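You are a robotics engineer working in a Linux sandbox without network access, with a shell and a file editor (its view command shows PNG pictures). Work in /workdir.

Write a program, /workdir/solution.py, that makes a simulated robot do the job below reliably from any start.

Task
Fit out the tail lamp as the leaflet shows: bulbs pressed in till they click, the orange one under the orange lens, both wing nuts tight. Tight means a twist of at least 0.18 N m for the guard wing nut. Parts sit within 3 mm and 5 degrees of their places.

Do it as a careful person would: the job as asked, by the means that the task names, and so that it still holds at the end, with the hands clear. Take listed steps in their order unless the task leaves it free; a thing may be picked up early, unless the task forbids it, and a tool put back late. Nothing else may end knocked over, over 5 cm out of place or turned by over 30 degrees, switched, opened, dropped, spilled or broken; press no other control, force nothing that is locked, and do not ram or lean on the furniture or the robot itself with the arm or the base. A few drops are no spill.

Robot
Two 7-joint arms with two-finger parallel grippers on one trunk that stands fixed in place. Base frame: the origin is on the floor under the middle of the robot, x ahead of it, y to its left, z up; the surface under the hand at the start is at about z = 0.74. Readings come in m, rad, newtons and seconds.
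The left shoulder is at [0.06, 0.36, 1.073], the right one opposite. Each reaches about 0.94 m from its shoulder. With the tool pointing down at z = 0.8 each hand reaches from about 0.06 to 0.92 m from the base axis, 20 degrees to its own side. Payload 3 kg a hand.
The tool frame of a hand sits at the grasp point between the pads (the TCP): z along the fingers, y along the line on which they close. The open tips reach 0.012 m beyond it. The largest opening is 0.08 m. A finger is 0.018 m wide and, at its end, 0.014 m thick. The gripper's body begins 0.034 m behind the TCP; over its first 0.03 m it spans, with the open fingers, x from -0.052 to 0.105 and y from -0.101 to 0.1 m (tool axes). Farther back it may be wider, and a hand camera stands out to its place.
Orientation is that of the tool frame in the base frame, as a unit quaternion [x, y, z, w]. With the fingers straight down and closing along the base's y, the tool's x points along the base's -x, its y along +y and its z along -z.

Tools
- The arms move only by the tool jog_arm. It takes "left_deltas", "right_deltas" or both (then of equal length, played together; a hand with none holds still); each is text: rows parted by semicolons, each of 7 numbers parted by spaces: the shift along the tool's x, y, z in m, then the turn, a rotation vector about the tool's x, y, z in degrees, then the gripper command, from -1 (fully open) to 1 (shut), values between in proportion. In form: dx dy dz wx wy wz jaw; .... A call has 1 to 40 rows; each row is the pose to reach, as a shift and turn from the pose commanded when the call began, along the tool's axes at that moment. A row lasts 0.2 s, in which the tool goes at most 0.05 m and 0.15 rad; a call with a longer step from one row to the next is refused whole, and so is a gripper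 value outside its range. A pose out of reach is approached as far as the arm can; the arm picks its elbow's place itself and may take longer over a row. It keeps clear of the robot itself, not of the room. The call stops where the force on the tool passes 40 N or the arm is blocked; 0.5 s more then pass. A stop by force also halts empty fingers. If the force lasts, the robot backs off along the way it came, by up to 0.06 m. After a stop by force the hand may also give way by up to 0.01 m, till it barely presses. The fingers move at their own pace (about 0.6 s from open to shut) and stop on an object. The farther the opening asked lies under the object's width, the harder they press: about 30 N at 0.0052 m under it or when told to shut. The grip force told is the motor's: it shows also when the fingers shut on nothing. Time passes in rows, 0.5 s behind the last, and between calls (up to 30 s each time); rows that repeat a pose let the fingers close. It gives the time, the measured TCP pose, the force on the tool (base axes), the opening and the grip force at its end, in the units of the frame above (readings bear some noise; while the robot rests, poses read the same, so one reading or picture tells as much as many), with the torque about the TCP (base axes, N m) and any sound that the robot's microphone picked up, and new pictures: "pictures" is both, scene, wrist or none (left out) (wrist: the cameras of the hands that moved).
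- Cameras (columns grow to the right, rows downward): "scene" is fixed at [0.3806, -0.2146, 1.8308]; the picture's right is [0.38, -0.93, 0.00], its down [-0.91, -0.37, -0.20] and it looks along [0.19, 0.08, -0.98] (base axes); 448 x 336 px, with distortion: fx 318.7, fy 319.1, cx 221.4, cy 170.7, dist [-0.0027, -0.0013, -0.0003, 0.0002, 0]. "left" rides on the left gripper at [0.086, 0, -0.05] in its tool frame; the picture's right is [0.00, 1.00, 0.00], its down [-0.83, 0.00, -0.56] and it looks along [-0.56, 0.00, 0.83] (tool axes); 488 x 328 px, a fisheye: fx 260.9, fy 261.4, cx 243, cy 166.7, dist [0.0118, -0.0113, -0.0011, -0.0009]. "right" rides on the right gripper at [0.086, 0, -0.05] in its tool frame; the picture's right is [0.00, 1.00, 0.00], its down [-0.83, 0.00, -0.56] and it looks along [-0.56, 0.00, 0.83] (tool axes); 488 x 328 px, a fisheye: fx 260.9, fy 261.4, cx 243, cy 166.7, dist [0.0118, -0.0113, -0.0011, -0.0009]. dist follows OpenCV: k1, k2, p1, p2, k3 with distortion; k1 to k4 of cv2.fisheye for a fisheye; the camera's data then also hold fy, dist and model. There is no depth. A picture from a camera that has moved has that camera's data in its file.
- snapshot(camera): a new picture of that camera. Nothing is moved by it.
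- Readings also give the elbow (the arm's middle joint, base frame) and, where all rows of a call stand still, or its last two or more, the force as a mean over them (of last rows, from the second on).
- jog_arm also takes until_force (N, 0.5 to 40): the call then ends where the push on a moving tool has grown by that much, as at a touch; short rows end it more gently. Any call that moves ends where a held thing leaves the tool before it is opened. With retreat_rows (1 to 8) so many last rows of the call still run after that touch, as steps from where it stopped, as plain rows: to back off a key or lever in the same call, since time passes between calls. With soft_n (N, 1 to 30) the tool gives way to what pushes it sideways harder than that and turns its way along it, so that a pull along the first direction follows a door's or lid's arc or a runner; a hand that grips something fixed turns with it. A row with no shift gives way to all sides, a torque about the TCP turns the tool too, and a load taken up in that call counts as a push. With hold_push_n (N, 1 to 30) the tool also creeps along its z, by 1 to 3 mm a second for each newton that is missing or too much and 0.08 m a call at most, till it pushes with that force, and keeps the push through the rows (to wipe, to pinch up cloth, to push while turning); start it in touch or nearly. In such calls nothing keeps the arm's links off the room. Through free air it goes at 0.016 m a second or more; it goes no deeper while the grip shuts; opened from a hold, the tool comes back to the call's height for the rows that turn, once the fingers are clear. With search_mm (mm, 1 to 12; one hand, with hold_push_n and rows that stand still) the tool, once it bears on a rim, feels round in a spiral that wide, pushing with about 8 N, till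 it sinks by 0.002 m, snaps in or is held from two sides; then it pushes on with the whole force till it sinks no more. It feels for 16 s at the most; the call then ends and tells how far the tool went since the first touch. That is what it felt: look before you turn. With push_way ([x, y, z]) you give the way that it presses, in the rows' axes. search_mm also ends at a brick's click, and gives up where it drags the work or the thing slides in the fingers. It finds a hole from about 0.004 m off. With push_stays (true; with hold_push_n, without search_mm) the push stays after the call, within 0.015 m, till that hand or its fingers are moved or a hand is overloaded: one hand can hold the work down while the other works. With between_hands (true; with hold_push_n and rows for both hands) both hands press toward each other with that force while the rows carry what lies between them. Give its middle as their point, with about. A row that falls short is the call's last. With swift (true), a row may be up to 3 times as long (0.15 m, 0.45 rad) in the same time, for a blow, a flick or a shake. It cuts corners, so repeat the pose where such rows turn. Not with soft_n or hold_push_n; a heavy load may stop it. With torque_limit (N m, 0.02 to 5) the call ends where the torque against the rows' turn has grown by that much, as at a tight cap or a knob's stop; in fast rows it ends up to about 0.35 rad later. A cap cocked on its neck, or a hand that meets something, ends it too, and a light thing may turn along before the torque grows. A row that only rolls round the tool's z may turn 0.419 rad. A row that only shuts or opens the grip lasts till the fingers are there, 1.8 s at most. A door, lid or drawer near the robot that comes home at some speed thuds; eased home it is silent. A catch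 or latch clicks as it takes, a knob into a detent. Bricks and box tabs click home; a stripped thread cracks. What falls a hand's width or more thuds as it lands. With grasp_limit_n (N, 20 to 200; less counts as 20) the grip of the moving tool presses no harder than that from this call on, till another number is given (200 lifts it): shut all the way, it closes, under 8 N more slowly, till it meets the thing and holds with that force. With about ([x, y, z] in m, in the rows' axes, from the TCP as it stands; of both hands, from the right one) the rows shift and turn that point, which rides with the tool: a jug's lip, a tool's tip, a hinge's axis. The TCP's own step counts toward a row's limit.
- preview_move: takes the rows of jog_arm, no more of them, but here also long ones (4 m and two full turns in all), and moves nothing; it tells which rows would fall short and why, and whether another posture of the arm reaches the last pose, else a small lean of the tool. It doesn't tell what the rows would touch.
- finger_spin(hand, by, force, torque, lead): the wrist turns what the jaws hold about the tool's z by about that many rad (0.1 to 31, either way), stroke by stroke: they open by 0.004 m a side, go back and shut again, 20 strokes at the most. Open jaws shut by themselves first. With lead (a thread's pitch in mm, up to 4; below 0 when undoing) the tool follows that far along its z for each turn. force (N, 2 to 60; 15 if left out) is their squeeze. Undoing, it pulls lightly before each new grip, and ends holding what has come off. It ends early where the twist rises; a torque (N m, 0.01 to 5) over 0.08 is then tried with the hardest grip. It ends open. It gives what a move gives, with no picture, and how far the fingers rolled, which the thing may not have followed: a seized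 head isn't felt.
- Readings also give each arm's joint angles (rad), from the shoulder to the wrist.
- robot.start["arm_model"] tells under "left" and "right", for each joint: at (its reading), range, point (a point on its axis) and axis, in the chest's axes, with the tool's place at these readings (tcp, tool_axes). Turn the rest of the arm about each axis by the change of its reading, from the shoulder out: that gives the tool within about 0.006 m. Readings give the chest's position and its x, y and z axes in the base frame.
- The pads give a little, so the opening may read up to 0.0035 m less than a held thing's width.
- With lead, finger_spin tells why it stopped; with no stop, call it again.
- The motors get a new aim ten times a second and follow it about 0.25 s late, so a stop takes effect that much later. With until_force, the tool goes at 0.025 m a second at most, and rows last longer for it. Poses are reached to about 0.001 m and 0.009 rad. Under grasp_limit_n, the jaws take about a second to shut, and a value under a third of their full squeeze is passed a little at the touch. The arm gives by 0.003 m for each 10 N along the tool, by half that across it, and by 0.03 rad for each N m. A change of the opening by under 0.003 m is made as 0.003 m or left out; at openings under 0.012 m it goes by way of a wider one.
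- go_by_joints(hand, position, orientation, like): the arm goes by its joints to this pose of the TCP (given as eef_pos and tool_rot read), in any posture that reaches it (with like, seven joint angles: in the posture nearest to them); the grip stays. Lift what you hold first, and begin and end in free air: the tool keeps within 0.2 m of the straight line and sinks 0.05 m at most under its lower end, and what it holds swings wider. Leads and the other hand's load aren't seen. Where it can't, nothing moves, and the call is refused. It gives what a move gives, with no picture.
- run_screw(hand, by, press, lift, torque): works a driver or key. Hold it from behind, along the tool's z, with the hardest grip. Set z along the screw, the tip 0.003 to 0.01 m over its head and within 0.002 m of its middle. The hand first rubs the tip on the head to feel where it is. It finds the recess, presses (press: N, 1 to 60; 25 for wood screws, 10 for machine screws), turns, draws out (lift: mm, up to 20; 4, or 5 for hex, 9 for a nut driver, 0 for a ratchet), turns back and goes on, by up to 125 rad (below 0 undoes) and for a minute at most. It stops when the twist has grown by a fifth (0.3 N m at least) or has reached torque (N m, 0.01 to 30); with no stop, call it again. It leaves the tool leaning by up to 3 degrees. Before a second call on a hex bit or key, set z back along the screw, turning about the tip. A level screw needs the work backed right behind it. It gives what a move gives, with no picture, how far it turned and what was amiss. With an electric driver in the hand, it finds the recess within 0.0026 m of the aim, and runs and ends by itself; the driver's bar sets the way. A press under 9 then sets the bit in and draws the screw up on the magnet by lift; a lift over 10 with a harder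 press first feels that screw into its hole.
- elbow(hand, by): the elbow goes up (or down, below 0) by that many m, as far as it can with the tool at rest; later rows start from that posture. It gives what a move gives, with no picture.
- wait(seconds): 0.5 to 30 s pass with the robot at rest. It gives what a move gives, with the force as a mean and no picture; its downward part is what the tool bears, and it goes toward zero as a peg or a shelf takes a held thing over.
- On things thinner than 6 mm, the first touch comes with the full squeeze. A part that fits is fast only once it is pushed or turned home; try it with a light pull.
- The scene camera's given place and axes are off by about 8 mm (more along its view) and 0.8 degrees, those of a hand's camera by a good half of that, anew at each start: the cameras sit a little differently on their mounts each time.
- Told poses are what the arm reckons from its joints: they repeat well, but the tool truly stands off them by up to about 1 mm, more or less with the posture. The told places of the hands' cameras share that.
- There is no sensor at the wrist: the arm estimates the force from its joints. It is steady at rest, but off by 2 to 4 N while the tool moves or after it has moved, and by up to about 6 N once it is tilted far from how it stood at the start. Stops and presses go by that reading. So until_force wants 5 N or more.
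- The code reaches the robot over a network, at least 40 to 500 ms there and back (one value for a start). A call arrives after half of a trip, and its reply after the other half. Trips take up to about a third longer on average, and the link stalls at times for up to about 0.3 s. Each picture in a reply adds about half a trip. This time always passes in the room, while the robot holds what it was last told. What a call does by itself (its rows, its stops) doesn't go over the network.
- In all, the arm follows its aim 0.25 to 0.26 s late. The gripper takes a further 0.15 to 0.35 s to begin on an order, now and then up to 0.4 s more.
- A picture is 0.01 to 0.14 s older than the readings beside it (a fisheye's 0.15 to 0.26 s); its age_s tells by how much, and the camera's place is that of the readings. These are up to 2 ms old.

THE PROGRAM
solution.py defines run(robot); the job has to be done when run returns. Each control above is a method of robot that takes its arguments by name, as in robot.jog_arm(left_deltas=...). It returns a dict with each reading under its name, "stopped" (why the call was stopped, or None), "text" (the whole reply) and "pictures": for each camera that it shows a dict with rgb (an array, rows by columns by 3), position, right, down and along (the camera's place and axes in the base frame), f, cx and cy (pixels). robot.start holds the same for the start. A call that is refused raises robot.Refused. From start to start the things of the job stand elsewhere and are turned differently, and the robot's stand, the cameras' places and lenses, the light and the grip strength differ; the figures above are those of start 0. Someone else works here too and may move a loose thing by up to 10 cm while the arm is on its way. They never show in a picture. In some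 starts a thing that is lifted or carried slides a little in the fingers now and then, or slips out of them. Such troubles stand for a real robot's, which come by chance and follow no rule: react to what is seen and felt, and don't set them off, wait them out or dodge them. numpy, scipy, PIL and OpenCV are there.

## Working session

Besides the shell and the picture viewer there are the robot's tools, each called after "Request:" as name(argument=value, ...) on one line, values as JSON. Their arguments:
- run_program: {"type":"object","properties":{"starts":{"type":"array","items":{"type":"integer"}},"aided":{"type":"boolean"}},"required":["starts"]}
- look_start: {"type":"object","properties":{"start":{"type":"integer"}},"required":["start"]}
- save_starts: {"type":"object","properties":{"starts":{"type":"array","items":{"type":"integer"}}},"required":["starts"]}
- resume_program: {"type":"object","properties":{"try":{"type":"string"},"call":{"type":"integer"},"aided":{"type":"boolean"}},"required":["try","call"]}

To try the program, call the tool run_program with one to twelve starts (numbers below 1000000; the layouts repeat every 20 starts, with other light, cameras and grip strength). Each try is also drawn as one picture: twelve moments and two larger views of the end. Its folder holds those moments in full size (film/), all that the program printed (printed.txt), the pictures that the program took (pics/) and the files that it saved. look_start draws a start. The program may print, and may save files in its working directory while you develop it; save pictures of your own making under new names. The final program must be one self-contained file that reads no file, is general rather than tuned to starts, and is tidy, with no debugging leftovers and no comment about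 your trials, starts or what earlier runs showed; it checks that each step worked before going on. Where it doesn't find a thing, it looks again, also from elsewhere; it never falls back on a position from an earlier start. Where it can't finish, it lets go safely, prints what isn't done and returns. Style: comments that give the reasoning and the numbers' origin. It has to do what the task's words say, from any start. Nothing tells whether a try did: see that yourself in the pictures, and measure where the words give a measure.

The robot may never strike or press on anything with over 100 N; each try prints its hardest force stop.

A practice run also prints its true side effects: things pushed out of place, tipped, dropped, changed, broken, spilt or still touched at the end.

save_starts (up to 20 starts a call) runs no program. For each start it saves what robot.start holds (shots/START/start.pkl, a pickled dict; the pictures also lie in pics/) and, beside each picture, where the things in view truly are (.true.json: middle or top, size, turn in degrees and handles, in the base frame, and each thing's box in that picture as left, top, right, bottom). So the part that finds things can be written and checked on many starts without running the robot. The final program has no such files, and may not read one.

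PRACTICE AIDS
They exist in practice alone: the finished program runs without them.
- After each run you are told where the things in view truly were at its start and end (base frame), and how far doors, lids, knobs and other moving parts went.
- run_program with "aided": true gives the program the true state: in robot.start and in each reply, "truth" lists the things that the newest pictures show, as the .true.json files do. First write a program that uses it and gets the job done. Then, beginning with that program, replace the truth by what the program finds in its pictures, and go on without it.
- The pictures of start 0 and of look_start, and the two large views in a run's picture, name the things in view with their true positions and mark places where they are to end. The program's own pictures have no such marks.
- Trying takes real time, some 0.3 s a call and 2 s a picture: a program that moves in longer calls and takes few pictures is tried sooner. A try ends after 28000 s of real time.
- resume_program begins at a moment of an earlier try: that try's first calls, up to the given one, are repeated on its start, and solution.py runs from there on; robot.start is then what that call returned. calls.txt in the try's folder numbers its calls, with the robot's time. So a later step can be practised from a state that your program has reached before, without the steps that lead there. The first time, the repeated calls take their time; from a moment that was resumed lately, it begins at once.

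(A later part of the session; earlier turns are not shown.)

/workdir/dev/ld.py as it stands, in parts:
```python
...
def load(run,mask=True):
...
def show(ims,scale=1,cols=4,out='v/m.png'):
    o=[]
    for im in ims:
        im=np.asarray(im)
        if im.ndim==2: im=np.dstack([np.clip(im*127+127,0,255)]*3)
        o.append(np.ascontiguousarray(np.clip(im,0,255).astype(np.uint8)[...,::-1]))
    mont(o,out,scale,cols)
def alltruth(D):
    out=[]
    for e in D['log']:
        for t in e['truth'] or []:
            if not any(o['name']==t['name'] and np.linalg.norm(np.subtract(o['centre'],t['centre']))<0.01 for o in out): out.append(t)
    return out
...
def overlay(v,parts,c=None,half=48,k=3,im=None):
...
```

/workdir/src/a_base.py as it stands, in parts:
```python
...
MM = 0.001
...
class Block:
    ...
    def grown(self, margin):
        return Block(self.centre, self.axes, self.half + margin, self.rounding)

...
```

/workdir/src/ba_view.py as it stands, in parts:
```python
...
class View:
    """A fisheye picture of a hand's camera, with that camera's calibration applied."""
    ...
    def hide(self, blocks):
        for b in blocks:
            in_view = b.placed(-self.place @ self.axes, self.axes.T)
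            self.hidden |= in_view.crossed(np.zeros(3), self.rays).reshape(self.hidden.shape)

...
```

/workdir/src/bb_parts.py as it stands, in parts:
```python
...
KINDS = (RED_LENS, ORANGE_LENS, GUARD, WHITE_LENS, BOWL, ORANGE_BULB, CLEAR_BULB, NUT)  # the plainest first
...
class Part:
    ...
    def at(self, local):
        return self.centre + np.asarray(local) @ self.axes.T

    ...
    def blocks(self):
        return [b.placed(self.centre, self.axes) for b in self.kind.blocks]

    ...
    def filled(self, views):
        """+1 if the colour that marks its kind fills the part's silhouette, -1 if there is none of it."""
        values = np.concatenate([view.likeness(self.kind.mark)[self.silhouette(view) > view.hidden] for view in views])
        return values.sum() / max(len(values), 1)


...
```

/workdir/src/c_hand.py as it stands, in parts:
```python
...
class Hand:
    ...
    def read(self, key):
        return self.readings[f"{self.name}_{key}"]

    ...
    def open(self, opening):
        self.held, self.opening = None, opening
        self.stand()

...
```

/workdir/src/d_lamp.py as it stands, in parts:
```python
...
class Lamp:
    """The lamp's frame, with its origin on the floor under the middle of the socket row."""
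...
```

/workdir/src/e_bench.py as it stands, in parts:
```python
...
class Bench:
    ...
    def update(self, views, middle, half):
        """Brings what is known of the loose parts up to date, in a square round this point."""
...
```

```bash
cd /workdir && cat src/d_lamp.py src/e_bench.py src/f_grasps.py
```

```text
# ------------------------------------------------------------------------------------------------
# Finding the lamp, and with it the true seat of each hand camera
# ------------------------------------------------------------------------------------------------

TABLE_Z, BOARD_Z, HOUSING_Z = 0.740, 0.752, 0.790
SOCKET_Z = 0.7736  # top of the four pale socket discs, 22 mm across


@dataclass
class Lamp:
    """The lamp's frame, with its origin on the floor under the middle of the socket row."""
    middle: np.ndarray
    yaw: float

    @property
    def axes(self):
        return turn(Z, self.yaw)

    def at(self, x, y, z):
        return at_height(self.middle, 0) + self.axes @ [x, y, z]

    def place(self, blocks):
        return [b.placed(self.at(0, 0, 0), self.axes) for b in blocks]


def find_socket_row(view):
    """The lamp, roughly: four pale discs in a row, each in a black well. None if not seen."""
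    points = grid(np.array([0.6, 0.0, SOCKET_Z]), 0.24, 0.42, 2 * MM)
    seen = view.sample(np.ones(view.rgb.shape[:2], np.float32), points) > 0.99
    light = np.log(view.sample(view.rgb.mean(2), points) + 8)
    radius = np.hypot(*np.mgrid[-12:13, -12:13]) * 2 * MM
    disc, well = radius <= 10 * MM, (radius >= 15 * MM) & (radius <= 24 * MM)
    brightest_well = cv2.dilate(light, well.astype(np.uint8))
    contrast = cv2.filter2D(light, -1, disc / disc.sum()) - brightest_well
    contrast = cv2.dilate(np.clip(contrast, 0, 0.5) * seen, np.ones((3, 3), np.uint8))
    best = (0.0, None, None)
    for yaw in range(-30, 31):
        total = sum(np.roll(contrast, np.round(-y * way(yaw + 90)[:2] / (2 * MM)).astype(int), (0, 1))
                    for y in SOCKET_YS)
        total = cv2.GaussianBlur(total, (0, 0), 1.0)
        if total.max() > best[0]:
            best = (total.max(), points[np.unravel_index(total.argmax(), total.shape)], yaw)
    return Lamp(*best[1:]) if best[0] > 1.6 else None


def socket_pixel(view, guess):
    """Where the socket disc near the guess shows in the picture; None unless it is seen whole."""
    step = 0.25 * MM
    for half in (0.028, 0.018):
        points = grid(guess, half, half, step)
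        grey = view.sample(view.rgb.mean(2), points)
        pale = grey > (np.percentile(grey, 92) + np.percentile(grey, 30)) / 2
        outlines = cv2.findContours(pale.astype(np.uint8), cv2.RETR_EXTERNAL, cv2.CHAIN_APPROX_NONE)[0]
        discs = []
        for outline in outlines:
            radius = cv2.minEnclosingCircle(outline)[1]
            if 9 * MM < radius * step < 14 * MM and cv2.contourArea(outline) > 0.88 * np.pi * radius ** 2:
                discs.append(cv2.moments(outline))
        if len(discs) != 1:
            return None
        guess = points[0, 0] + np.array([discs[0]["m01"], discs[0]["m10"], 0]) / discs[0]["m00"] * step
    return view.pixels(guess)


def calibrate(views, rough):
    """Fits a camera's mount and the lamp's place to the socket discs, as seen from several sides.

    The mount's told place is off by millimetres, while the fits of this job leave about one.
    """
    seen = [(view, y, socket_pixel(view, rough.at(0, y, SOCKET_Z))) for view in views for y in SOCKET_YS]
    seen = [s for s in seen if s[2] is not None]

    def misses(q):
        for view in views:
            view.calibrate(q[:6], view.dark_grey)
        errors = [view.pixels(at_height(q[6:8], SOCKET_Z) + y * way(q[8] + 90)) - uv for view, y, uv in seen]
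        return np.concatenate(errors + [q[:3] / 0.025, q[3:6] / 0.05])  # a weak pull to the told mount

    fit = least_squares(misses, np.r_[np.zeros(6), rough.middle[:2], rough.yaw], x_scale=[MM] * 8 + [0.1],
                        loss="soft_l1", f_scale=0.4)
    if len(seen) < 2 * len(views) or np.median(np.abs(misses(fit.x))) > 0.5:
        raise Trouble("the sockets were not seen well enough to place the camera")
    return fit.x[:6], Lamp(at_height(fit.x[6:8], SOCKET_Z), fit.x[8])


def housing_colour(views, lamp):
    """The mean colour of the housing's top between the wells, without its glints."""
    strips = np.concatenate([grid(lamp.at(0, y, HOUSING_Z), 0.03, 0.006, 2 * MM) for y in (-0.084, 0, 0.084)])
    colours = np.concatenate([view.sample(view.rgb, strips).reshape(-1, 3) for view in views])
    colours = colours[colours.min(1) > 1]
    return colours[colours[:, 1] <= np.percentile(colours[:, 1], 80)].mean(0)


# ------------------------------------------------------------------------------------------------
# The bench: what is fixed round the lamp, and where the parts were last seen
# ------------------------------------------------------------------------------------------------

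# Blocks in the lamp's frame (x away from the robot, y to its left, z from the floor).
TABLE = block((-900, 900), (-900, 900), (700, 740))
BOARD = block((-58.5, 260), (-398, 398), (740, 752))
HOUSING = block((-45, 45), (-191, 191), (752, 790), 12)
LABEL_STRIP = block((-57, 46), (-193, 193), (752, 755))
GROMMET = block((-9, 9), (185, 204), (755, 780))
STUDS = [block((-3, 3), (y - 3, y + 3), (790, 812), 3) for y in (STUD_Y / MM, -STUD_Y / MM)]
HOLDERS = [block((x - 9, x + 9), (y - 14, y + 14), (752, 764)) for x in (-13, 46.5) for y in (249.5, 309)]
PEGS = [block((119, 124), (y - 2.5, y + 2.5), (752, 760), 2.5) for y in (249, 314)]
LEAFLET = block((-2, 60), (-240, 240), (0, 310)).placed(np.array([0.283, 0, TABLE_Z]), turn(Y, 30))

GOOD_MATCH = 0.5  # right fits come to 0.6 to 0.95, wrong ones to under 0.45


class Bench:
    def __init__(self, lamp):
        self.lamp = lamp
        self.loose, self.fitted = [], []
        self.ground = lamp.place([TABLE, BOARD])
        self.fixed = lamp.place([*HOLDERS, *PEGS, LEAFLET])

    def surface(self, points):
        """The height of the table or the board under these points."""
        return np.where(self.ground[1].distance(np.asarray(points) * [1, 1, 0] + Z * 0.746) < 0, BOARD_Z, TABLE_Z)

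    def lamp_blocks(self):
        return self.lamp.place([HOUSING, LABEL_STRIP, GROMMET, *STUDS]) + [b for p in self.fitted for b in p.blocks]

    def obstacles(self, but=()):
        return self.fixed + self.lamp_blocks() + [b for p in self.loose if p not in but for b in p.blocks]

    def missing(self, kind):
        return kind.count - sum(p.kind is kind for p in self.loose + self.fitted)

    def update(self, views, middle, half):
        """Brings what is known of the loose parts up to date, in a square round this point."""
        for view in views:
            view.hide([b.grown(2 * MM) for b in self.lamp_blocks() + self.fixed[-1:]])
        near = [p for p in self.loose if np.abs(p.centre - middle)[:2].max() < half and best_views(p, views)]
        self.loose = [p for p in self.loose if p not in near]
        for part in self.loose:
            cover(part, views)
        for kind in KINDS:
            for part in near:
                if part.kind is kind:
                    self.admit(part, views)
            for guess in self.guesses(kind, views, middle, half + 0.1) if self.missing(kind) else ():
                if self.missing(kind):
                    self.admit(guess, views)

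    def admit(self, guess, views):
        """Fits the guess to the pictures, and keeps it if it matches and lies free on the bench."""
        clear = best_views(guess, views)
        if not clear or guess.filled(clear) < -0.7:
            return
        part = settle(guess, clear)
        seen = part.match > GOOD_MATCH and part.filled(views) > part.kind.least_fill and best_views(part, clear)
        lies = TABLE_Z - 0.008 < part.corners[:, 2].min() < BOARD_Z + 0.02
        if seen and lies and distances(part.skin, self.obstacles(), 0.01).min() > -0.007:
            cover(part, views)
            self.loose.append(self.rested(part, unit(part.centre - np.mean([v.place for v in clear], 0))))

    def rested(self, part, sight):
        """Pictures tell distance and tilt least well, so a part that nearly lies flat is laid flat."""
        axes, off = part.axes, wrap(part.tilt, 90)
        if abs(off) < 7:
            axes = turn(np.cross(axes[:, 2], Z), off) @ axes
        gap = distances(Part(part.kind, part.centre, axes).skin, self.ground, 0.01).min()
        return Part(part.kind, part.centre - sight / sight[2] * gap * (gap < 0.004), axes, part.match)

    def guesses(self, kind, views, middle, half, step=2.5 * MM):
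        """Likely poses of this kind: where its shape from above best fits a map of its colour."""
        points = grid(at_height(middle, 0), min(half, 0.32), half, step)
        points[..., 2] = self.surface(points)
        shown = kind.rests[0][1] + np.vstack([corners for corners, _ in kind.pieces])[:, 2].mean() * kind.rests[0][0][2, 2]
        colour = np.array([view.sample(view.likeness(kind.colour), points + Z * shown) for view in views])
        evidence = colour.sum(0) / np.maximum(1, (colour != 0).sum(0)).astype(np.float32)
        poses = [(turn(Z, yaw) @ axes, height) for axes, height in kind.rests for yaw in kind.yaws]
        reach = int(max(np.linalg.norm(corners, axis=1).max() for corners, _ in kind.pieces) / step) + 4
        scores = []
        for axes, _ in poses:
            shape = Part(kind, np.zeros(3), axes).draw((2 * reach + 1,) * 2, lambda p: p[:, 1::-1] / step + reach)
            rim = cv2.dilate(shape, np.ones((7, 7), np.uint8)) - cv2.dilate(shape, np.ones((3, 3), np.uint8))
            template = 0.7 * shape / shape.sum() - 0.3 * rim / rim.sum()
            scores.append(cv2.filter2D(evidence, -1, template, borderType=cv2.BORDER_CONSTANT))
        score, which = np.max(scores, 0), np.argmax(scores, 0)
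        for _ in range(12):
            cell = np.unravel_index(score.argmax(), score.shape)
            if score[cell] < 0.0:
                return
            axes, height = poses[which[cell]]
            yield Part(kind, points[cell] + Z * height, axes)
            score[np.linalg.norm(points - points[cell], axis=-1) < 0.6 * reach * step] = -1


def best_views(part, views):
    """The two nearest views that show most of the part."""
    enough = 0.45 if part.kind is GUARD else 0.7
    clear = [view for view in views if part.visible(view) > enough]
    return sorted(clear, key=lambda view: np.linalg.norm(view.place - part.centre))[:2]


def cover(part, views):
    """Hides a part that is accounted for, so that it isn't taken for something else."""
    for view in views:
        if part.visible(view) > 0:
            view.hidden |= cv2.dilate(part.silhouette(view), np.ones((3, 3), np.uint8))


# ------------------------------------------------------------------------------------------------
# Grasps: the ways to take each kind of part, and the room that the hand needs for them
# ------------------------------------------------------------------------------------------------

@dataclass(eq=False)
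class Grasp:
    tcp: np.ndarray
    axes: np.ndarray
    opening: float  # on the way in and out
    width: float  # that the jaws read when shut on the part
    cost: float = 0.0
    slack: float = 2.5 * MM  # by how much that reading may be off
    feel: float = 0.0  # how much deeper the fingers may go, to rest on what is under them

    @property
    def pose(self):
        return self.tcp, self.axes

    def backed_off(self, distance):
        return self.tcp - distance * self.axes[:, 2], self.axes


def round_grasps(part, direct):
    """Across the top of a bowl or lens. The pads take 8 mm of a bowl's wall, and stay above a lens's flange."""
    rise, width = (0.015, 0.057) if part.kind is BOWL else (0.0105, 0.056)
    ups = [part.axes[:, 2]] if direct else [part.axes[:, 2], Z]
    for up, yaw, lean in product(ups, range(0, 360, 15), (0, 8) if direct else (0, 12, 24)):
        axes = frame(way(yaw), -up) @ turn(Y, -lean)
        for opening, extra in ((0.070, 0), (0.064, 1)):
            yield Grasp(part.centre + rise * part.axes[:, 2], axes, opening, width, lean / 4 + extra)


def bulb_grasps(part, direct):
    """A direct grasp takes the collar's end, camera toward the blade, and leaves the dome to the other hand."""
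    dome = part.axes[:, 2]
    level = unit(at_height(dome, 0))
    ways = [(frame(-dome, -Z + dome * dome[2]), (-6, -9))]
    if not direct:
        ways = [(frame(side * level, -Z), (-9, -3, 3, 9, 15)) for side in (1, -1)]
    for axes, alongs in ways:
        for along, roll, rise, opening in product(alongs, (0, 12, -12, 24, -24), (6, 8), (28, 25)):
            rolled = axes @ turn(X, roll)
            cost = abs(roll) / 8 + (rise - 6) / 2 + (28 - opening) / 3 + abs(along - (-6 if direct else 3)) / 6
            yield Grasp(part.centre + (along * dome - rise * rolled[:, 2]) * MM, rolled, opening * MM, 0.019, cost)
    for side, aside in product((90, -90), (0, 3, -3)) if not direct else ():
        axes = frame(turn(Z, side) @ level, -Z)  # end to end, for a bulb that lies against something
        yield Grasp(part.centre + (aside * axes[:, 0] + 5 * Z) * MM, axes, 0.054, 0.045, 6 + abs(aside) / 3, 5 * MM)


def guard_grasps(part, direct):
    """By the middle of its bar, 14 by 6 mm. A leaning hand reaches farther, but lets the guard rock."""
    for side, lean in product((1, -1), (0,) if direct else range(10, 40, 3)):
        across = unit(part.axes[:, 0] * part.axes[0, 0])
        axes = turn(np.cross(across, Z), lean) @ frame(side * part.axes[:, 1], -Z)
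        width = 0.0136 if direct else 0.0155
        yield Grasp(part.at([0, 0, 0.016]) - 0.004 * axes[:, 2], axes, 0.028, width, lean / 10)


def nut_grasps(part, direct):
    """A standing nut is taken by the flats of its wings and a lying one by their tips.

    One tip lies on the ground, so the fingertips go right down. A nut that is too far off or too
    hemmed in for that is pinched anyhow.
    """
    wings = unit(at_height(part.axes[:, 2], 0))
    ground = part.skin[:, 2].min()
    if part.tilt < 15:
        for side in (1, -1):
            yield Grasp(part.centre + 0.013 * Z, frame(side * part.axes[:, 0], -Z), 0.016, 0.003)
    elif abs(part.tilt - 90) < 15 and abs(part.axes[2, 0]) < 0.6:
        for side, (opening, extra) in product((1,) if direct else (1, -1), ((0.042, 0), (0.037, 1))):
            tcp = at_height(part.centre + 0.003 * (1 + side) * wings, ground + FINGERTIP + MM)
            yield Grasp(tcp, frame(side * wings, -Z), opening, 0.030, extra, feel=3 * MM)
    for yaw, lean in product(range(0, 360, 15), (0, 8, 16, 24)) if not direct else ():
        axes = frame(way(yaw), -Z) @ turn(Y, -lean)
        span = (part.corners - part.centre) @ axes[:, 1]
        middle = part.centre + axes[:, 1] * (span.max() + span.min()) / 2
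        corner = axes @ [0.009, 0, FINGERTIP]  # the fingertip's lowest edge
        tcp = at_height(middle - 0.007 * axes[:, 2], ground + MM - corner[2])
        askew = abs(wrap(yaw - bearing(wings) - 90, 180))  # best along its axis, between base and wings
        yield Grasp(tcp, axes, round(np.ptp(span) + 0.009, 3), 0.020, 3 + lean / 8 + askew / 10, 0.014, 3 * MM)


def grasps(part, direct):
    """The direct grasps serve to fit the part; the others only to lay it down in a better place."""
    ways = {CLEAR_BULB: bulb_grasps, ORANGE_BULB: bulb_grasps, GUARD: guard_grasps, NUT: nut_grasps}
    return list(ways.get(part.kind, round_grasps)(part, direct))


@lru_cache
def hand_skin(opening, width):
    """Points on the hand, with the fingers both open and shut, and the extra room that each needs.

    The body meets things far harder than the fingers do, so it keeps farther off.
    """
    fingers = np.vstack([b.skin(0.0045) for b in finger_blocks(opening) + finger_blocks(width)])
    body = np.vstack([b.skin(0.012) for b in BODY_BLOCKS])
    return np.vstack([fingers, body]), np.r_[np.zeros(len(fingers)), np.full(len(body), 5 * MM)]


def room(poses, opening, width, obstacles, cap):
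    """The gap between the hand and the nearest obstacle in each of the poses."""
    points, extra = hand_skin(opening, width)
    placed = np.array([tcp + points @ axes.T for tcp, axes in poses])
    return np.minimum((distances(placed, obstacles, cap + extra.max()) - extra).min(1), cap)


def ranked(hand, options, obstacles, ground):
    """The grasps that this hand can reach and has room for, as (cost, grasp), the best first."""
    scored, ample = [], 6 * MM
    # Fingers may come close to the ground's top at no cost, but not to the board's edge.
    obstacles = obstacles + [b.placed(-ample * Z, np.eye(3)) for b in ground]
    for g in options:
        if hand.within_reach(*g.pose) and room([g.pose], g.opening, g.width, ground, MM)[0] > 0:
            gap = room([g.pose], g.opening, g.width, obstacles, ample)[0]
            if gap > 1.2 * MM:
                scored.append((g.cost + ((ample - gap) / (2 * MM)) ** 2 + (hand.wring(*g.pose) / 120) ** 2, g))
    return sorted(scored, key=lambda pair: pair[0])
```

```bash
cd /workdir && cat src/g_worker.py dev/rec.py dev/e1.py dev/ld.py dev/build.sh
```

```text
# ------------------------------------------------------------------------------------------------
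# Moving about the bench: looking, picking up and laying down
# ------------------------------------------------------------------------------------------------

# Looks at the sockets for calibration: (place along the lamp, distance, yaw, pitch), for the left arm.
CALIBRATION_LOOKS = ((0.11, 0.2, 0, 30), (0.09, 0.17, -90, 5), (-0.08, 0.2, 0, 0), (0, 0.17, 80, 5))
# Looks over the whole bench, from 0.28 m: (x, y in the lamp's frame, pitch).
SURVEY_LOOKS = {"left": ((0, 0.27, 20), (0.14, 0.29, 5), (-0.08, 0.06, 20), (0.15, 0.05, 0)),
                "right": ((0.15, -0.03, 0), (0.12, -0.32, 5), (-0.03, -0.32, 20))}
LANE_X = -0.13  # the strip of table in front of the board, which both hands reach with ease


class Worker:
    def __init__(self, robot):
        self.readings = dict(robot.start)
        self.left, self.right = self.hands = [Hand(robot, self.readings, name) for name in ("left", "right")]
        self.bench = None
        self.rounds = 0  # of troubles so far; looks are varied by it, so that a poor one isn't repeated

    def other(self, hand):
        return self.right if hand is self.left else self.left

    def park(self, hand):
        rest = np.array([0.42, 0.42 * hand.side, 1.0])
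        if np.linalg.norm(hand.tcp - rest) > 0.02:
            self.travel(hand, (rest, DOWN), alone=False)

    def travel(self, hand, pose, alone=True):
        """Goes up, across and down. Across is as low as is clear, so that what slips doesn't fall far."""
        if alone:
            self.park(self.other(hand))
        start, (goal, axes) = hand.tcp, pose
        obstacles = self.bench.obstacles() + self.bench.ground if self.bench else []
        load = hand.held.skin[::3] if hand.held else np.zeros((1, 3))
        lowest = min(start[2], goal[2]) if self.bench else 1.0
        for floor in lowest + np.arange(0, 0.25, 0.015):
            corners = [(at_height(start, max(start[2], floor)), hand.axes), (at_height(goal, max(goal[2], floor)), axes)]
            across = hand.steps(corners, 0.02)[len(hand.steps(corners[:1], 0.02)) - 1:]
            carried = np.array([tcp + load @ rotation.T for tcp, rotation in across])
            if min(distances(carried, obstacles, 0.02).min(),
                   room(across, round(hand.width, 2), round(hand.opening, 2), obstacles, 0.02).min()) > 0.016:
                break
        way_there = [c for c in corners if min(np.linalg.norm(c[0] - start), np.linalg.norm(c[0] - goal)) > MM]
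        hand.move(*way_there, pose)

    def look(self, hand):
        view = hand.look()
        view.hide([b.grown(0.01) for b in self.other(hand).blocks])
        return view

    def look_at(self, hand, point, distance, yaw, pitch):
        hand.opening = 0.08
        self.travel(hand, sighting(point, distance, turn(Z, yaw) @ turn(Y, pitch) @ DOWN))
        return self.look(hand)

    def find_lamp(self):
        """Finds the lamp and calibrates both cameras on it. The right arm's reckoning sets the frame."""
        for x, y in ((0.6, 0), (0.6, -0.15), (0.5, 0.1), (0.7, 0), (0.45, -0.1)):
            first = self.look_at(self.right, np.array([x, y, SOCKET_Z]), 0.32, 0, 15)
            rough = find_socket_row(first)
            if rough:
                break
        else:
            raise Trouble("the lamp was not found")
        self.bench, lamps = Bench(rough), []
        for hand, views in ((self.right, [first]), (self.left, [])):
            hand.bias = np.zeros(3)
            for y, distance, yaw, pitch in CALIBRATION_LOOKS + ((0, 0.3, 0, 15),) * (not views):
                point = rough.at(0.01 * (self.rounds % 3), y * hand.side, SOCKET_Z)
                views.append(self.look_at(hand, point, distance, yaw * hand.side, pitch))
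            hand.mount, lamp = calibrate(views, rough)
            hand.dark_grey = housing_colour(views, lamp)
            lamps.append(lamp)
        self.left.bias = lamps[1].middle - lamps[0].middle
        self.bench = Bench(lamps[0])

    def survey(self):
        """Looks over the whole bench; after troubles, from other places that reach farther out."""
        spread, farther = ((1, 0), (1.25, 0), (1, -0.1), (0.8, 0.03))[self.rounds % 4]
        views = []
        for hand in sorted(self.hands, key=lambda h: abs(h.tcp[1] - 0.42 * h.side), reverse=True):
            for x, y, pitch in SURVEY_LOOKS[hand.name]:
                views.append(self.look_at(hand, self.bench.lamp.at(x + farther, y * spread, BOARD_Z), 0.28, 0, pitch))
        self.bench.update(views, self.bench.lamp.at(0, 0, 0), 0.6)

    def close_views(self, hand, part):
        """Two views from a quarter turn apart, as near and as upright as there is room and reach for."""
        outward, views = hand.outward(part.centre), []
        sides = sorted((1, -1), key=lambda s: angle_between(hand.axes[:, 0], -way(outward + 45 * s)))
        nearest, spread, swing = (0.2, 0.08, 20) if part.kind is GUARD else (0.15, 0, 45)
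        for side in sides:
            yaw = outward + swing * side + (0, -25, 25)[self.rounds % 3]
            point = part.centre + spread * side * unit(part.axes[:, 1] * part.axes[1, 1])
            poses = [sighting(point, nearest + farther, tool(yaw, lean, outward))
                     for farther in (0, 0.03, 0.06, 0.1) for lean in (0, 12, 24, 36)]
            gaps = room(poses, 0.08, 0.08, self.bench.obstacles(), 0.02)
            good = [pose for pose, gap in zip(poses, gaps) if gap > 0.016 and hand.within_reach(*pose)]
            if not good:
                raise Trouble(f"the {hand.name} hand can't look at the {part.kind.name}")
            hand.opening = 0.08
            self.travel(hand, good[0])
            views.append(self.look(hand))
        return views

    def inspect(self, hand, part):
        """Looks closely at a part and its neighbours; gives those that were seen anew."""
        before = list(self.bench.loose)
        self.bench.update(self.close_views(hand, part), part.centre, 0.05)
        return [p for p in self.bench.loose if p not in before and level_distance(p.centre, part.centre) < 0.06]

    def best_grasp(self, parts, hands, direct, seats=None):
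        """The best (hand, part, grasp), or None. With seats, the hand must also be able to put it there."""
        options = [(cost, hand, part, grasp) for part in parts for hand in hands
                   for cost, grasp in ranked(hand, grasps(part, direct), self.bench.obstacles([part]), self.bench.ground)]
        for _, hand, part, grasp in sorted(options, key=lambda option: option[0]):
            if not seats or self.placings(hand, part.within(*grasp.pose), seats(part.kind), grasp.width):
                return hand, part, grasp
        return None

    def placings(self, hand, held, seats, width):
        """The hand's poses that bring the held part to one of these seats, the best first."""
        options = []
        for seat in seats:
            axes = seat.axes @ held.axes.T
            options.append(Grasp(seat.centre - axes @ held.centre, axes, round(width + 0.009, 3), round(width, 3)))
        return [grasp for _, grasp in ranked(hand, options, self.bench.obstacles(), self.bench.ground)]

    def fetch(self, kinds, hands, seats=None):
        """Takes up a part so that one of these hands can fit it, and gives that hand.

        The easiest part goes first, which makes room round the others. One that lies badly is first
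        laid in the lane.
        """
        inspected = {}
        for _ in range(12):
            if not any(p.kind in kinds for p in self.bench.loose):
                self.survey()
            parts = [p for p in self.bench.loose if p.kind in kinds]
            if not parts:
                raise Trouble(f"no {kinds[0].name} is in sight")
            direct = self.best_grasp(parts, hands, True, seats)
            plan = direct or self.best_grasp(parts, self.hands, False)
            unseen = [p for p in parts if p not in inspected]
            if not plan and not unseen:
                raise Trouble(f"there is no room to take the {parts[0].kind.name}")
            hand, part, grasp = plan or (self.left if unseen[0].centre[1] > 0 else self.right, unseen[0], None)
            if inspected.get(part) is not hand:
                inspected.update({p: hand for p in self.inspect(hand, part)})
                continue
            self.pick(hand, part, grasp)
            if direct:
                return hand
            self.lay_down(hand, hands)
            inspected = {}
        raise Trouble(f"the {kinds[0].name} could not be brought to lie well")

    def pick(self, hand, part, grasp):
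        hand.opening = grasp.opening
        self.travel(hand, grasp.backed_off(0.04))
        hand.home_in(grasp.backed_off(0.04))
        # A last look, since someone may have moved the part while the arm was on its way.
        view = self.look(hand)
        again = refine(part, [view], (0.01, 0.01, 0.001, 3, 3, 20))
        if again.match < 0.35 or np.linalg.norm(again.centre - part.centre) > 3.5 * MM:
            self.bench.loose.remove(part)
            raise Trouble(f"the {part.kind.name} is no longer where it was seen")
        short = hand.feel(grasp.backed_off(-grasp.feel), force=7 if grasp.feel else 10) - grasp.feel
        if short > 3 * MM:
            raise Trouble(f"the fingers met something {short / MM:.0f} mm over the {part.kind.name}")
        hand.shut(part.kind.grip)
        if abs(hand.width - grasp.width) > grasp.slack:
            raise Trouble(f"the grip on the {part.kind.name} reads {hand.width / MM:.1f} mm")
        # The pads have centred and squared the part between them.
        hand.held = part.within(hand.tcp, grasp.axes)
        hand.held.centre[1] = part.within(*grasp.pose).centre[1]
        self.bench.loose.remove(part)
        hand.shift(0.03 * Z)

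    def lower(self, hand, pose, beyond=2 * MM, start=0.02):
        """Lowers the held part till it touches; tells how far over the pose that was."""
        tcp, axes = pose
        self.travel(hand, (tcp + start * Z, axes))
        hand.home_in((tcp + start * Z, axes))
        hand.feel((tcp - beyond * Z, axes), stride=0.003)
        return hand.tcp[2] - tcp[2]

    def let_go(self, hand, spread=0.009):
        hand.open(min(0.08, hand.width + spread))
        hand.shift(-0.04 * hand.axes[:, 2])

    def lay_down(self, hand, next_hands, orientations=None):
        """Lays the held part on a free spot of the lane, turned so that the next grasp is an easy one."""
        held, width, obstacles, options = hand.held, round(hand.width, 3), self.bench.obstacles(), []
        for x, y in product((LANE_X, LANE_X - 0.05), np.arange(-0.24, 0.33, 0.04)):
            spot = self.bench.lamp.at(x, y, TABLE_Z)
            if not all(0.38 < level_distance(spot, h.shoulder) < 0.68 for h in (hand, next_hands[0])):
                continue
            yaws = (0, 180) + np.array(bearing(Y) - bearing(hand.axes @ held.axes[:, 1])) if held.kind is GUARD else range(0, 360, 30)
            for axes in orientations(spot) if orientations else [turn(Z, yaw) @ hand.axes for yaw in yaws]:
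                turned_part = held.placed(np.zeros(3), axes)
                tcp = spot - at_height(turned_part.centre, turned_part.skin[:, 2].min())
                part = held.placed(tcp, axes)
                gap = distances(part.skin[::5], obstacles, 0.06).min()
                wring = min([next_hands[0].wring(*g.pose) for g in grasps(part, True)[::20]], default=0)
                if gap > 0.015:
                    cost = (0.06 - gap) * 200 + level_distance(spot, hand.tcp) * 5 + (wring / 90) ** 2
                    options.append(Grasp(tcp, axes, round(width + 0.01, 3), width, cost))
        options.sort(key=lambda option: option.cost)
        for _, placing in ranked(hand, options[:60], obstacles, []):
            if hand.reaches(placing.pose):
                self.lower(hand, placing.pose, beyond=0.0)
                self.bench.loose.append(held.placed(hand.tcp, hand.axes))
                return self.let_go(hand, 0.01)
        raise Trouble(f"there is no free spot for the {held.kind.name}")


# ---- dev recorder
import pickle as _pk, time as _tm
np.set_printoptions(precision=4, suppress=True, linewidth=200)
REC=dict(n=0,truth=[],t0=_tm.time(),w=None,tag='',quiet=False)
_NAMES={'clear bulb':'clear bulb','orange bulb':'orange bulb','bowl':'reflector bowl','wing nut':'guard wing nut','guard':'lamp guard'}
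def say(*a): print('[%5.0f %4.0f]'%(REC['w'].readings['time'],_tm.time()-REC['t0']),*a,flush=True)
def true_of(part):
    ts=[t for t in REC['truth'] if t['name']==_NAMES.get(part.kind.name,part.kind.name)]
    return min(ts,key=lambda t:np.linalg.norm(part.centre-t['centre'])) if ts else None
def cmp(part):
    t=true_of(part)
    return '%s at %s tilt %.0f m%.2f'%(part.kind.name,part.centre,part.tilt,part.match)+(' | err %s true tilt %s yaw %s'%(np.round((part.centre-t['centre'])*1000,1),t['tilt'],t['yaw']) if t else '')
class _Robot:
    def __init__(s,r): s.r=r; s.Refused=r.Refused; s.start=r.start; s.calls=0
    def __getattr__(s,k):
        f=getattr(s.r,k)
        def g(**kw):
            s.calls+=1; out=f(**kw)
            if k=='snapshot':
                REC['truth']=out.get('truth') or []; w=REC['w']; h=w.left if kw['camera']=='left' else w.right
                import inspect as _in
                tag='/'.join(fr.function for fr in _in.stack()[2:6])
                _pk.dump(dict(pic=out['pictures'][kw['camera']],truth=REC['truth'],tag=tag,state=state(w),hand=h.name),open('look_%04d.pkl'%s.calls,'wb'))
            elif k=='jog_arm':
                if out.get('heard'): say('   heard',out['heard'],'call',s.calls)
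                st=out['stopped'] or ''
                if st and not any(x in st for x in ('changed by as much','sank and bears')): say('   stopped:',st[:150],'call',s.calls)
            return out
        return g
def _p(p): return None if p is None else (KINDS.index(p.kind),p.centre,p.axes)
def state(w):
    b=w.bench
    return dict(hands={h.name:dict(tcp=h.tcp,axes=h.axes,width=h.width,opening=h.opening,mount=h.mount,dark_grey=h.dark_grey,bias=h.bias,held=_p(h.held)) for h in w.hands},
        lamp=b and (b.lamp.middle,b.lamp.yaw),loose=b and [_p(p) for p in b.loose],fitted=b and [_p(p) for p in b.fitted],rounds=w.rounds)
def restore(w,st):
    P=lambda p: p and Part(KINDS[p[0]],p[1],p[2])
    for h in w.hands:
        for k in ('opening','mount','dark_grey','bias'): setattr(h,k,st['hands'][h.name][k])
        h.held=P(st['hands'][h.name]['held'])
    w.bench=Bench(Lamp(*st['lamp'])); w.bench.loose=[P(p) for p in st['loose']]; w.bench.fitted=[P(p) for p in st['fitted']]; w.rounds=st['rounds']
_init=Worker.__init__
def _i(s,robot):
    REC['w']=s; REC['t0']=_tm.time(); REC['robot']=_Robot(robot); _init(s,REC['robot'])
Worker.__init__=_i
def wrap_log(cls,name,before=None,after=None):
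    f=getattr(cls,name)
    def g(s,*a,**k):
        if before: before(s,*a,**k)
        out=f(s,*a,**k)
        if after: after(s,out,*a,**k)
        return out
    setattr(cls,name,g)
wrap_log(Worker,'find_lamp',after=lambda s,o:say('lamp',s.bench.lamp.middle,round(s.bench.lamp.yaw,2),'bias',s.left.bias*1000))
wrap_log(Worker,'survey',after=lambda s,o:say('survey missing',[(k.name,s.bench.missing(k)) for k in KINDS if s.bench.missing(k)],'call',REC['robot'].calls))
wrap_log(Worker,'inspect',after=lambda s,o,h,p:say('  inspect',h.name,[cmp(q) for q in o if q.kind is p.kind] or 'LOST '+cmp(p)))
wrap_log(Worker,'pick',before=lambda s,h,p,g:say('  pick',h.name,p.kind.name,'call',REC['robot'].calls,'tcp',g.tcp,'lean %.0f open %.0f w %.0f cost %.1f feel %.0f'%(angle_between(g.axes[:,2],-Z),g.opening*1e3,g.width*1e3,g.cost,g.feel*1e3)))
wrap_log(Hand,'shut',after=lambda s,o,f:say('    shut',s.name,s.width,s.read('finger_force'),'z %.4f'%s.tcp[2],'F',s.read('contact_force')))
wrap_log(Worker,'lower',after=lambda s,o,h,p,**k:say('    lowered',h.name,'over %.1f'%(o*1000),'xy err',np.round((h.tcp-p[0])[:2]*1000,1),'at',p[0]))
def run(robot):
    w=Worker(robot); w.find_lamp(); w.survey(); L=w.left
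    # wrap test
    w.travel(L,(np.array([0.5,0.25,0.95]),tool(L.easy_yaw(np.array([0.5,0.25,0.95]))-130)))
    t=w.readings['time']; goal=(np.array([0.5,0.2,0.95]),tool(L.easy_yaw(np.array([0.5,0.2,0.95]))+130))
    try: L.move(goal); say('wrap ok',angle_between(L.axes[:,0],goal[1][:,0]),w.readings['time']-t,L.read('joint angles'))
    except Trouble as e: say('wrap',e)
    w.fetch([CLEAR_BULB],[L]); w.lay_down(L,[L])
    def fresh():
        p=[p for p in w.bench.loose if p.kind is CLEAR_BULB][-1]
        return [q for q in w.inspect(L,p) if q.kind is CLEAR_BULB][-1]
    for name,rise,roll,along in (('r12',12,0,3),('r13.5',13.5,0,3),('r15',15,0,3),('r14.5c',14.5,0,-6),('r17',17,0,3),('end',5,0,0),('blade',6,0,-23)):
        try:
            p=fresh(); dome=p.axes[:,2]
            if name=='end': gs=[g for g in grasps(p,False) if g.width>0.04]
            else:
                gs=[Grasp(p.centre+(along*dome+rise*Z)*MM,frame(s*dome,-Z),0.026,0.019 if name!='blade' else 0.003,0,0.012) for s in (1,-1)]
            g=ranked(L,gs,w.bench.obstacles([p]),w.bench.ground)[0][1]
            say('==',name); w.pick(L,p,g); L.shift(0.04*Y); L.shift(-0.04*Y); w.look(L); say('    held',cmp(L.held.placed(L.tcp,L.axes)),L.width)
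            w.lay_down(L,[L])
        except Trouble as e:
            say('TROUBLE',e); L.open(0.03); L.shift(0.04*Z)
            if w.bench.missing(CLEAR_BULB): w.bench.loose.append(p)
import pickle,glob,sys,time,numpy as np
sys.path.insert(0,'/workdir')
from mont import mont
np.set_printoptions(precision=3,suppress=True,linewidth=200)
for _f in sorted(glob.glob('/workdir/src/*.py')): exec(compile(open(_f).read(),_f,'exec'))
RUNS=['018_start%d'%s for s in (2,3,4,6,7,9,10,11,16,17,18,19)]+['017_start%d'%s for s in (1,5,12,15)]
def load(run,mask=True):
    D=pickle.load(open(f'/workdir/runs/{run}/data.pkl','rb'))
    for hand in ('left','right'):
        m,H,yaw=D['info'][hand]; es=[e for e in D['log'] if e['hand']==hand]
        for e in es: e['view']=View(e['pic'],m,np.ones(3),np.zeros(3))
        P=np.concatenate([grid(at_height(H,0.79)+y*way(yaw+90),0.03,0.006,0.002) for y in (-0.084,0,0.084)])
        x=np.concatenate([e['view'].sample(e['view'].rgb,P).reshape(-1,3) for e in es if e['tag']=='cal']); x=x[x.min(1)>1]
        w=x[(x[:,1]<np.percentile(x[:,1],80))].mean(0); D['grey_'+hand]=w
        for e in es:
            e['view'].calibrate(m,w)
            if mask: e['view'].hide([b.grown(0.002).placed(e['tcp'],e['axes']) for b in finger_blocks(e['width'])+BODY_BLOCKS[:1]])
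    return D
def show(ims,scale=1,cols=4,out='v/m.png'):
    o=[]
    for im in ims:
        im=np.asarray(im)
        if im.ndim==2: im=np.dstack([np.clip(im*127+127,0,255)]*3)
        o.append(np.ascontiguousarray(np.clip(im,0,255).astype(np.uint8)[...,::-1]))
    mont(o,out,scale,cols)
def alltruth(D):
    out=[]
    for e in D['log']:
        for t in e['truth'] or []:
            if not any(o['name']==t['name'] and np.linalg.norm(np.subtract(o['centre'],t['centre']))<0.01 for o in out): out.append(t)
    return out
def crop(v,im,c,half=48):
    uv=v.pixels(np.array(c)); return cv2.getRectSubPix(np.asarray(im,np.float32),(2*half,2*half),(float(uv[0]),float(uv[1])))
def overlay(v,parts,c=None,half=48,k=3,im=None):
    im=v.rgb*1.25 if im is None else np.dstack([im*127+127]*3)
    if c is None: o=np.zeros(2); big=im
    else:
        o=np.round(v.pixels(np.array(c)))-half; big=cv2.getRectSubPix(im.astype(np.float32),(2*half,2*half),(float(o[0]+half-0.5),float(o[1]+half-0.5)))
    big=np.clip(cv2.resize(big,None,fx=k,fy=k,interpolation=cv2.INTER_CUBIC),0,255).astype(np.uint8)
    for p in parts:
        for u in (v.pixels(p.outline(v)[0])-o+0.5)*k-0.5: cv2.circle(big,tuple(int(x) for x in np.round(u)),1 if k>1 else 0,(0,255,255),-1)
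    return big
KIND={'clear bulb':CLEAR_BULB,'orange bulb':ORANGE_BULB,'reflector bowl':BOWL,'guard wing nut':NUT,'red lens':RED_LENS,'orange lens':ORANGE_LENS,'white lens':WHITE_LENS,'lamp guard':GUARD}
def closeups(D,word):
    es=[e for e in D['log'] if e['tag'][0]=='close' and word in e['tag'][1]]
    return [(es[i]['tag'][1],np.array(es[i]['tag'][2]),[es[i]['view'],es[i+1]['view']],es[i]) for i in range(0,len(es),2)]
#!/bin/sh
# usage: dev/build.sh [extra dev files]; builds solution.py
cd /workdir
if [ $# -eq 0 ]; then cat src/*.py > solution.py; else cat src/*.py dev/rec.py "$@" > solution.py; fi
python3 -c "compile(open('solution.py').read(),'s','exec')" && wc -l solution.py
```

```bash
cd /workdir && ls runs runs/019_start0 runs/019_start0/* | head -120; cat runs/019_start0/printed.txt | head -60; cat t3.py t4.py mont.py
```

```text
runs/019_start0/calls.txt
runs/019_start0/film.png
runs/019_start0/look_0003.pkl
runs/019_start0/look_0005.pkl
runs/019_start0/look_0007.pkl
runs/019_start0/look_0009.pkl
runs/019_start0/look_0011.pkl
runs/019_start0/look_0014.pkl
runs/019_start0/look_0016.pkl
runs/019_start0/look_0018.pkl
runs/019_start0/look_0020.pkl
runs/019_start0/look_0022.pkl
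runs/019_start0/look_0024.pkl
runs/019_start0/look_0026.pkl
runs/019_start0/look_0028.pkl
runs/019_start0/look_0030.pkl
runs/019_start0/look_0033.pkl
runs/019_start0/look_0035.pkl
runs/019_start0/look_0037.pkl
runs/019_start0/look_0042.pkl
runs/019_start0/look_0044.pkl
runs/019_start0/look_0046.pkl
runs/019_start0/look_0048.pkl
runs/019_start0/look_0052.pkl
runs/019_start0/look_0062.pkl
runs/019_start0/look_0064.pkl
runs/019_start0/printed.txt
runs/019_start0/solution.py

runs:
002_start1
003_start0
004_start0
005_start0
006_start0
007_start0
008_start0
009_start0
010_start0
011_start0
012_start0
013_start0
014_start0
015_start0
016_start0
017_start1
017_start12
017_start15
017_start5
018_start10
018_start11
018_start16
018_start17
018_start18
018_start19
018_start2
018_start3
018_start4
018_start6
018_start7
018_start9
019_start0
019_start3

runs/019_start0:
calls.txt
film
film.png
look_0003.pkl
look_0005.pkl
look_0007.pkl
look_0009.pkl
look_0011.pkl
look_0014.pkl
look_0016.pkl
look_0018.pkl
look_0020.pkl
look_0022.pkl
look_0024.pkl
look_0026.pkl
look_0028.pkl
look_0030.pkl
look_0033.pkl
look_0035.pkl
look_0037.pkl
look_0042.pkl
look_0044.pkl
look_0046.pkl
look_0048.pkl
look_0052.pkl
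look_0062.pkl
look_0064.pkl
pics
printed.txt
solution.py

runs/019_start0/film:
00_0s.png
01_15s.png
02_21s.png
03_35s.png
04_48s.png
05_60s.png
06_66s.png
07_79s.png
08_91s.png
09_101s.png
10_108s.png
11_116s.png

runs/019_start0/pics:
000_left.json
000_left.png
000_right.json
000_right.png
000_scene.json
000_scene.png
003_right.json
003_right.png
006_right.json
[   39   35] lamp [ 0.6034 -0.0296  0.7736] -0.18 bias [-0.7887 -0.3737  0.    ]
[   60   57] survey missing [('bowl', 1)] call 37
[   78   69] wrap ok 0.3370276876652571 7.200000000000003 [0.56, -0.054, -0.211, 2.484, -0.017, 0.709, 1.501]
[   85   78]   inspect left LOST clear bulb at [0.7384 0.5641 0.7657] tilt 74 m0.52 | err [181.4 325.1   3.7] true tilt 90 yaw -154.0
[   94   86]   inspect left ['clear bulb at [0.496  0.086  0.7499] tilt 90 m0.95 | err [ 0.  -0.  -0.1] true tilt 90 yaw -85.0']
[   94   86]   pick left clear bulb call 48 tcp [0.4939 0.0918 0.7577] lean 12 open 28 w 19 cost 2.5 feel 0
[  103   93]     shut left 0.0192 23.1 z 0.7579 F [0.5, 2.1, -0.2]
[  108  100]     lowered left over -0.4 xy err [-0.2  0.1] at [0.4716 0.0967 0.758 ]
[  116  108]   inspect left ['clear bulb at [0.4788 0.0904 0.75  ] tilt 90 m0.95 | err [-0.2  0.4 -0. ] true tilt 90 yaw 4.0']
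Traceback (most recent call last):
  File "solution.py", line 1236, in run
    g=ranked(L,gs,w.bench.obstacles([p]),w.bench.ground)[0][1]
      ~~~~~~~~~~~~~~~~~~~~~~~~~~~~~~~~~~~~~~~~~~~~~~~~~~^^^
IndexError: list index out of range
exec(open('dev/ld.py').read())
class FH(Hand):
    def __init__(s,name): s.name=name; s.side=1 if name=='left' else -1; s.shoulder=np.array([0.06,0.36*s.side,1.073])
L,R=FH('left'),FH('right')
for f in sorted(glob.glob('v/state_*.pkl')):
    H,yaw,ps=pickle.load(open(f,'rb'))
    b=Bench(Lamp(H,yaw)); b.loose=[Part(KINDS[k],c,a) for k,c,a in ps]
    out=''; t0=time.time()
    for kinds in ((CLEAR_BULB,ORANGE_BULB),(BOWL,),(ORANGE_LENS,RED_LENS,WHITE_LENS),(GUARD,),(NUT,)):
        while True:
            ps=[p for p in b.loose if p.kind in kinds]
            if not ps: break
            best=None
            for direct in (True,False):
                opts=[(c,hd,p,g) for p in ps for hd in ((L,) if direct and kinds[0] in (CLEAR_BULB,NUT) else (L,R)) for c,g in ranked(hd,grasps(p,direct),b.obstacles([p]),b.ground)[:1]]
                if opts: best=min(opts,key=lambda o:o[0]); break
            if not best: out+=' NONE:%s%s'%(ps[0].kind.name,ps[0].centre); b.loose.remove(ps[0]); continue
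            c,hd,p,g=best; b.loose.remove(p)
            if not direct or c>3: out+=' [%s %s c%.1f lean%.0f w%.0f %s]'%(p.kind.name,'direct' if direct else 'RELOC',c,angle_between(g.axes[:,2],-Z),g.width*1000,hd.name[0])
    print(f[8:-4],'%.1fs'%(time.time()-t0),out)
exec(open('dev/ld.py').read())
out={}
for r in RUNS[int(sys.argv[1]):int(sys.argv[2])]:
    D=load(r); m,H,yaw=D['info']['left']; b=Bench(Lamp(H,yaw)); t0=time.time()
    b.update([e['view'] for e in D['log'] if e['tag']=='survey'],b.lamp.at(0,0,0),0.5)
    s=' MISSING %s'%[k.name for k in KINDS if b.missing(k)]
    for name,c,views,e in closeups(D,''):
        b.update(views,c,0.05)
        ps=[p for p in b.loose if p.kind is KIND[name]]; p=min(ps,key=lambda p:np.linalg.norm(p.centre-c)) if ps else None
        t=min([t for t in e['truth'] if t['name']==name],key=lambda t:np.linalg.norm(c-t['centre']),default=None)
        if p is None or t is None: s+=' %s LOST'%name; continue
        d=np.linalg.norm(p.centre-t['centre'])*1000; dt=min(abs(p.tilt-t['tilt']),999)
        s+=' %s %.1f/%.0f/%.2f%s'%(name[0]+name.split()[-1][:2],d,dt,p.match,' !!!' if d>2.5 or dt>8 else '')
    print(r,'%.0fs'%(time.time()-t0),s,[k.name for k in KINDS if b.missing(k)])
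    pickle.dump((H,yaw,[(KINDS.index(p.kind),p.centre,p.axes) for p in b.loose]),open('v/state_%s.pkl'%r.split('start')[1],'wb'))
import sys,cv2,numpy as np
def mont(files,out,scale=2,cols=2,rot=False):
    ims=[]
    for f in files:
        im=cv2.imread(f) if isinstance(f,str) else f
        if rot: im=im[::-1,::-1]
        im=cv2.resize(im,None,fx=scale,fy=scale,interpolation=cv2.INTER_CUBIC)
        if isinstance(f,str): cv2.putText(im,f.split('/')[-1],(5,20),0,0.6,(0,255,255),2)
        ims.append(im)
    H=max(i.shape[0] for i in ims);W=max(i.shape[1] for i in ims)
    ims=[cv2.copyMakeBorder(i,0,H-i.shape[0],0,W-i.shape[1],0) for i in ims]
    while len(ims)%cols: ims.append(ims[0]*0)
    cv2.imwrite(out,np.vstack([np.hstack(ims[i:i+cols]) for i in range(0,len(ims),cols)]))
if __name__=='__main__':
    mont(sys.argv[4:],'v/m.png',float(sys.argv[1]),int(sys.argv[2]),sys.argv[3]=='r')
```

```bash
cd /workdir && cat >> dev/ld.py <<'EOF'
class FakeHand(Hand):
    def __init__(s,name,st):
        s.name=name; s.side=1 if name=='left' else -1; s.shoulder=np.array([0.06,0.36*s.side,1.073]); s.st=st
        s.opening=st['opening']; s.mount=st['mount']; s.dark_grey=st['dark_grey']; s.bias=st['bias']; s.held=_P(st['held'])
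    tcp=property(lambda s:s.st['tcp']); axes=property(lambda s:s.st['axes']); width=property(lambda s:s.st['width'])
def _P(p): return p and Part(KINDS[p[0]],p[1],p[2])
def look(f):
    e=pickle.load(open(f,'rb')); st=e['state']; hs={n:FakeHand(n,st['hands'][n]) for n in ('left','right')}
    h=hs[e['hand']]; o=hs['left' if e['hand']=='right' else 'right']
    v=View(e['pic'],h.mount,h.dark_grey,h.bias); v.hide([b.grown(2*MM) for b in h.blocks[:7]]); v.hide([b.grown(0.01) for b in o.blocks])
    e['view']=v; e['h']=h; e['o']=o; e['file']=f
    if st['lamp']:
        b=Bench(Lamp(*st['lamp'])); b.loose=[_P(p) for p in st['loose']]; b.fitted=[_P(p) for p in st['fitted']]; e['bench']=b
    return e
def looks(run,word=''):
    out=[]
    for f in sorted(glob.glob(f'/workdir/runs/{run}/look_*.pkl')):
        if word in pickle.load(open(f,'rb'))['tag']: out.append(look(f))
    return out
EOF
cat > t6.py <<'EOF'
exec(open('dev/ld.py').read())
es=looks('019_start0','survey'); b=es[0]['bench']; vs=[e['view'] for e in es]
T=alltruth(dict(log=es))
for t in T: print(t['name'],np.array(t['centre']),t.get('tilt'))
b.update(vs,b.lamp.at(0,0,0),0.6)
for p in b.loose: print(p.kind.name,p.centre,'%.0f %.2f %.2f'%(p.tilt,p.match,p.filled([v for v in vs])))
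show([overlay(v,b.loose,k=1) for v in vs],1,3)
EOF
python3 t6.py
```

```text
lamp guard [ 0.82  -0.03   0.771] 0
reflector bowl [ 0.64  -0.378  0.763] 0
orange lens [ 0.703 -0.076  0.767] 0
reflector bowl [ 0.543 -0.421  0.761] 24
red lens [0.703 0.155 0.767] 0
reflector bowl [ 0.759 -0.262  0.763] 0
red lens [ 0.715 -0.18   0.767] 0
reflector bowl [ 0.764 -0.407  0.763] 0
white lens [0.715 0.02  0.767] 0
orange bulb [0.624 0.402 0.75 ] 90
clear bulb [0.496 0.086 0.75 ] 90
clear bulb [0.557 0.239 0.762] 90
clear bulb [0.519 0.232 0.75 ] 90
guard wing nut [0.686 0.269 0.759] 90
guard wing nut [0.732 0.249 0.759] 90
tail lamp housing [ 0.599 -0.024  0.782] 0
red lens [0.703 0.156 0.768] 0 0.85 0.00
red lens [ 0.715 -0.179  0.768] 0 0.85 0.00
orange lens [ 0.7   -0.074  0.774] 14 0.86 -1.00
guard [ 0.823 -0.029  0.771] 0 0.79 0.00
white lens [0.717 0.021 0.768] 0 0.86 0.00
bowl [ 0.543 -0.42   0.763] 23 0.84 0.00
bowl [0.459 0.563 0.757] 12 0.50 0.00
bowl [ 0.833 -0.583  0.767] 39 0.52 1.00
orange bulb [0.623 0.399 0.756] 90 0.88 0.00
clear bulb [0.496 0.086 0.75 ] 90 0.93 0.00
clear bulb [0.52  0.232 0.75 ] 90 0.87 0.00
clear bulb [0.738 0.564 0.766] 74 0.52 0.00
wing nut [0.731 0.249 0.762] 69 0.87 -0.72
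wing nut [0.687 0.269 0.759] 90 0.85 -1.00
```

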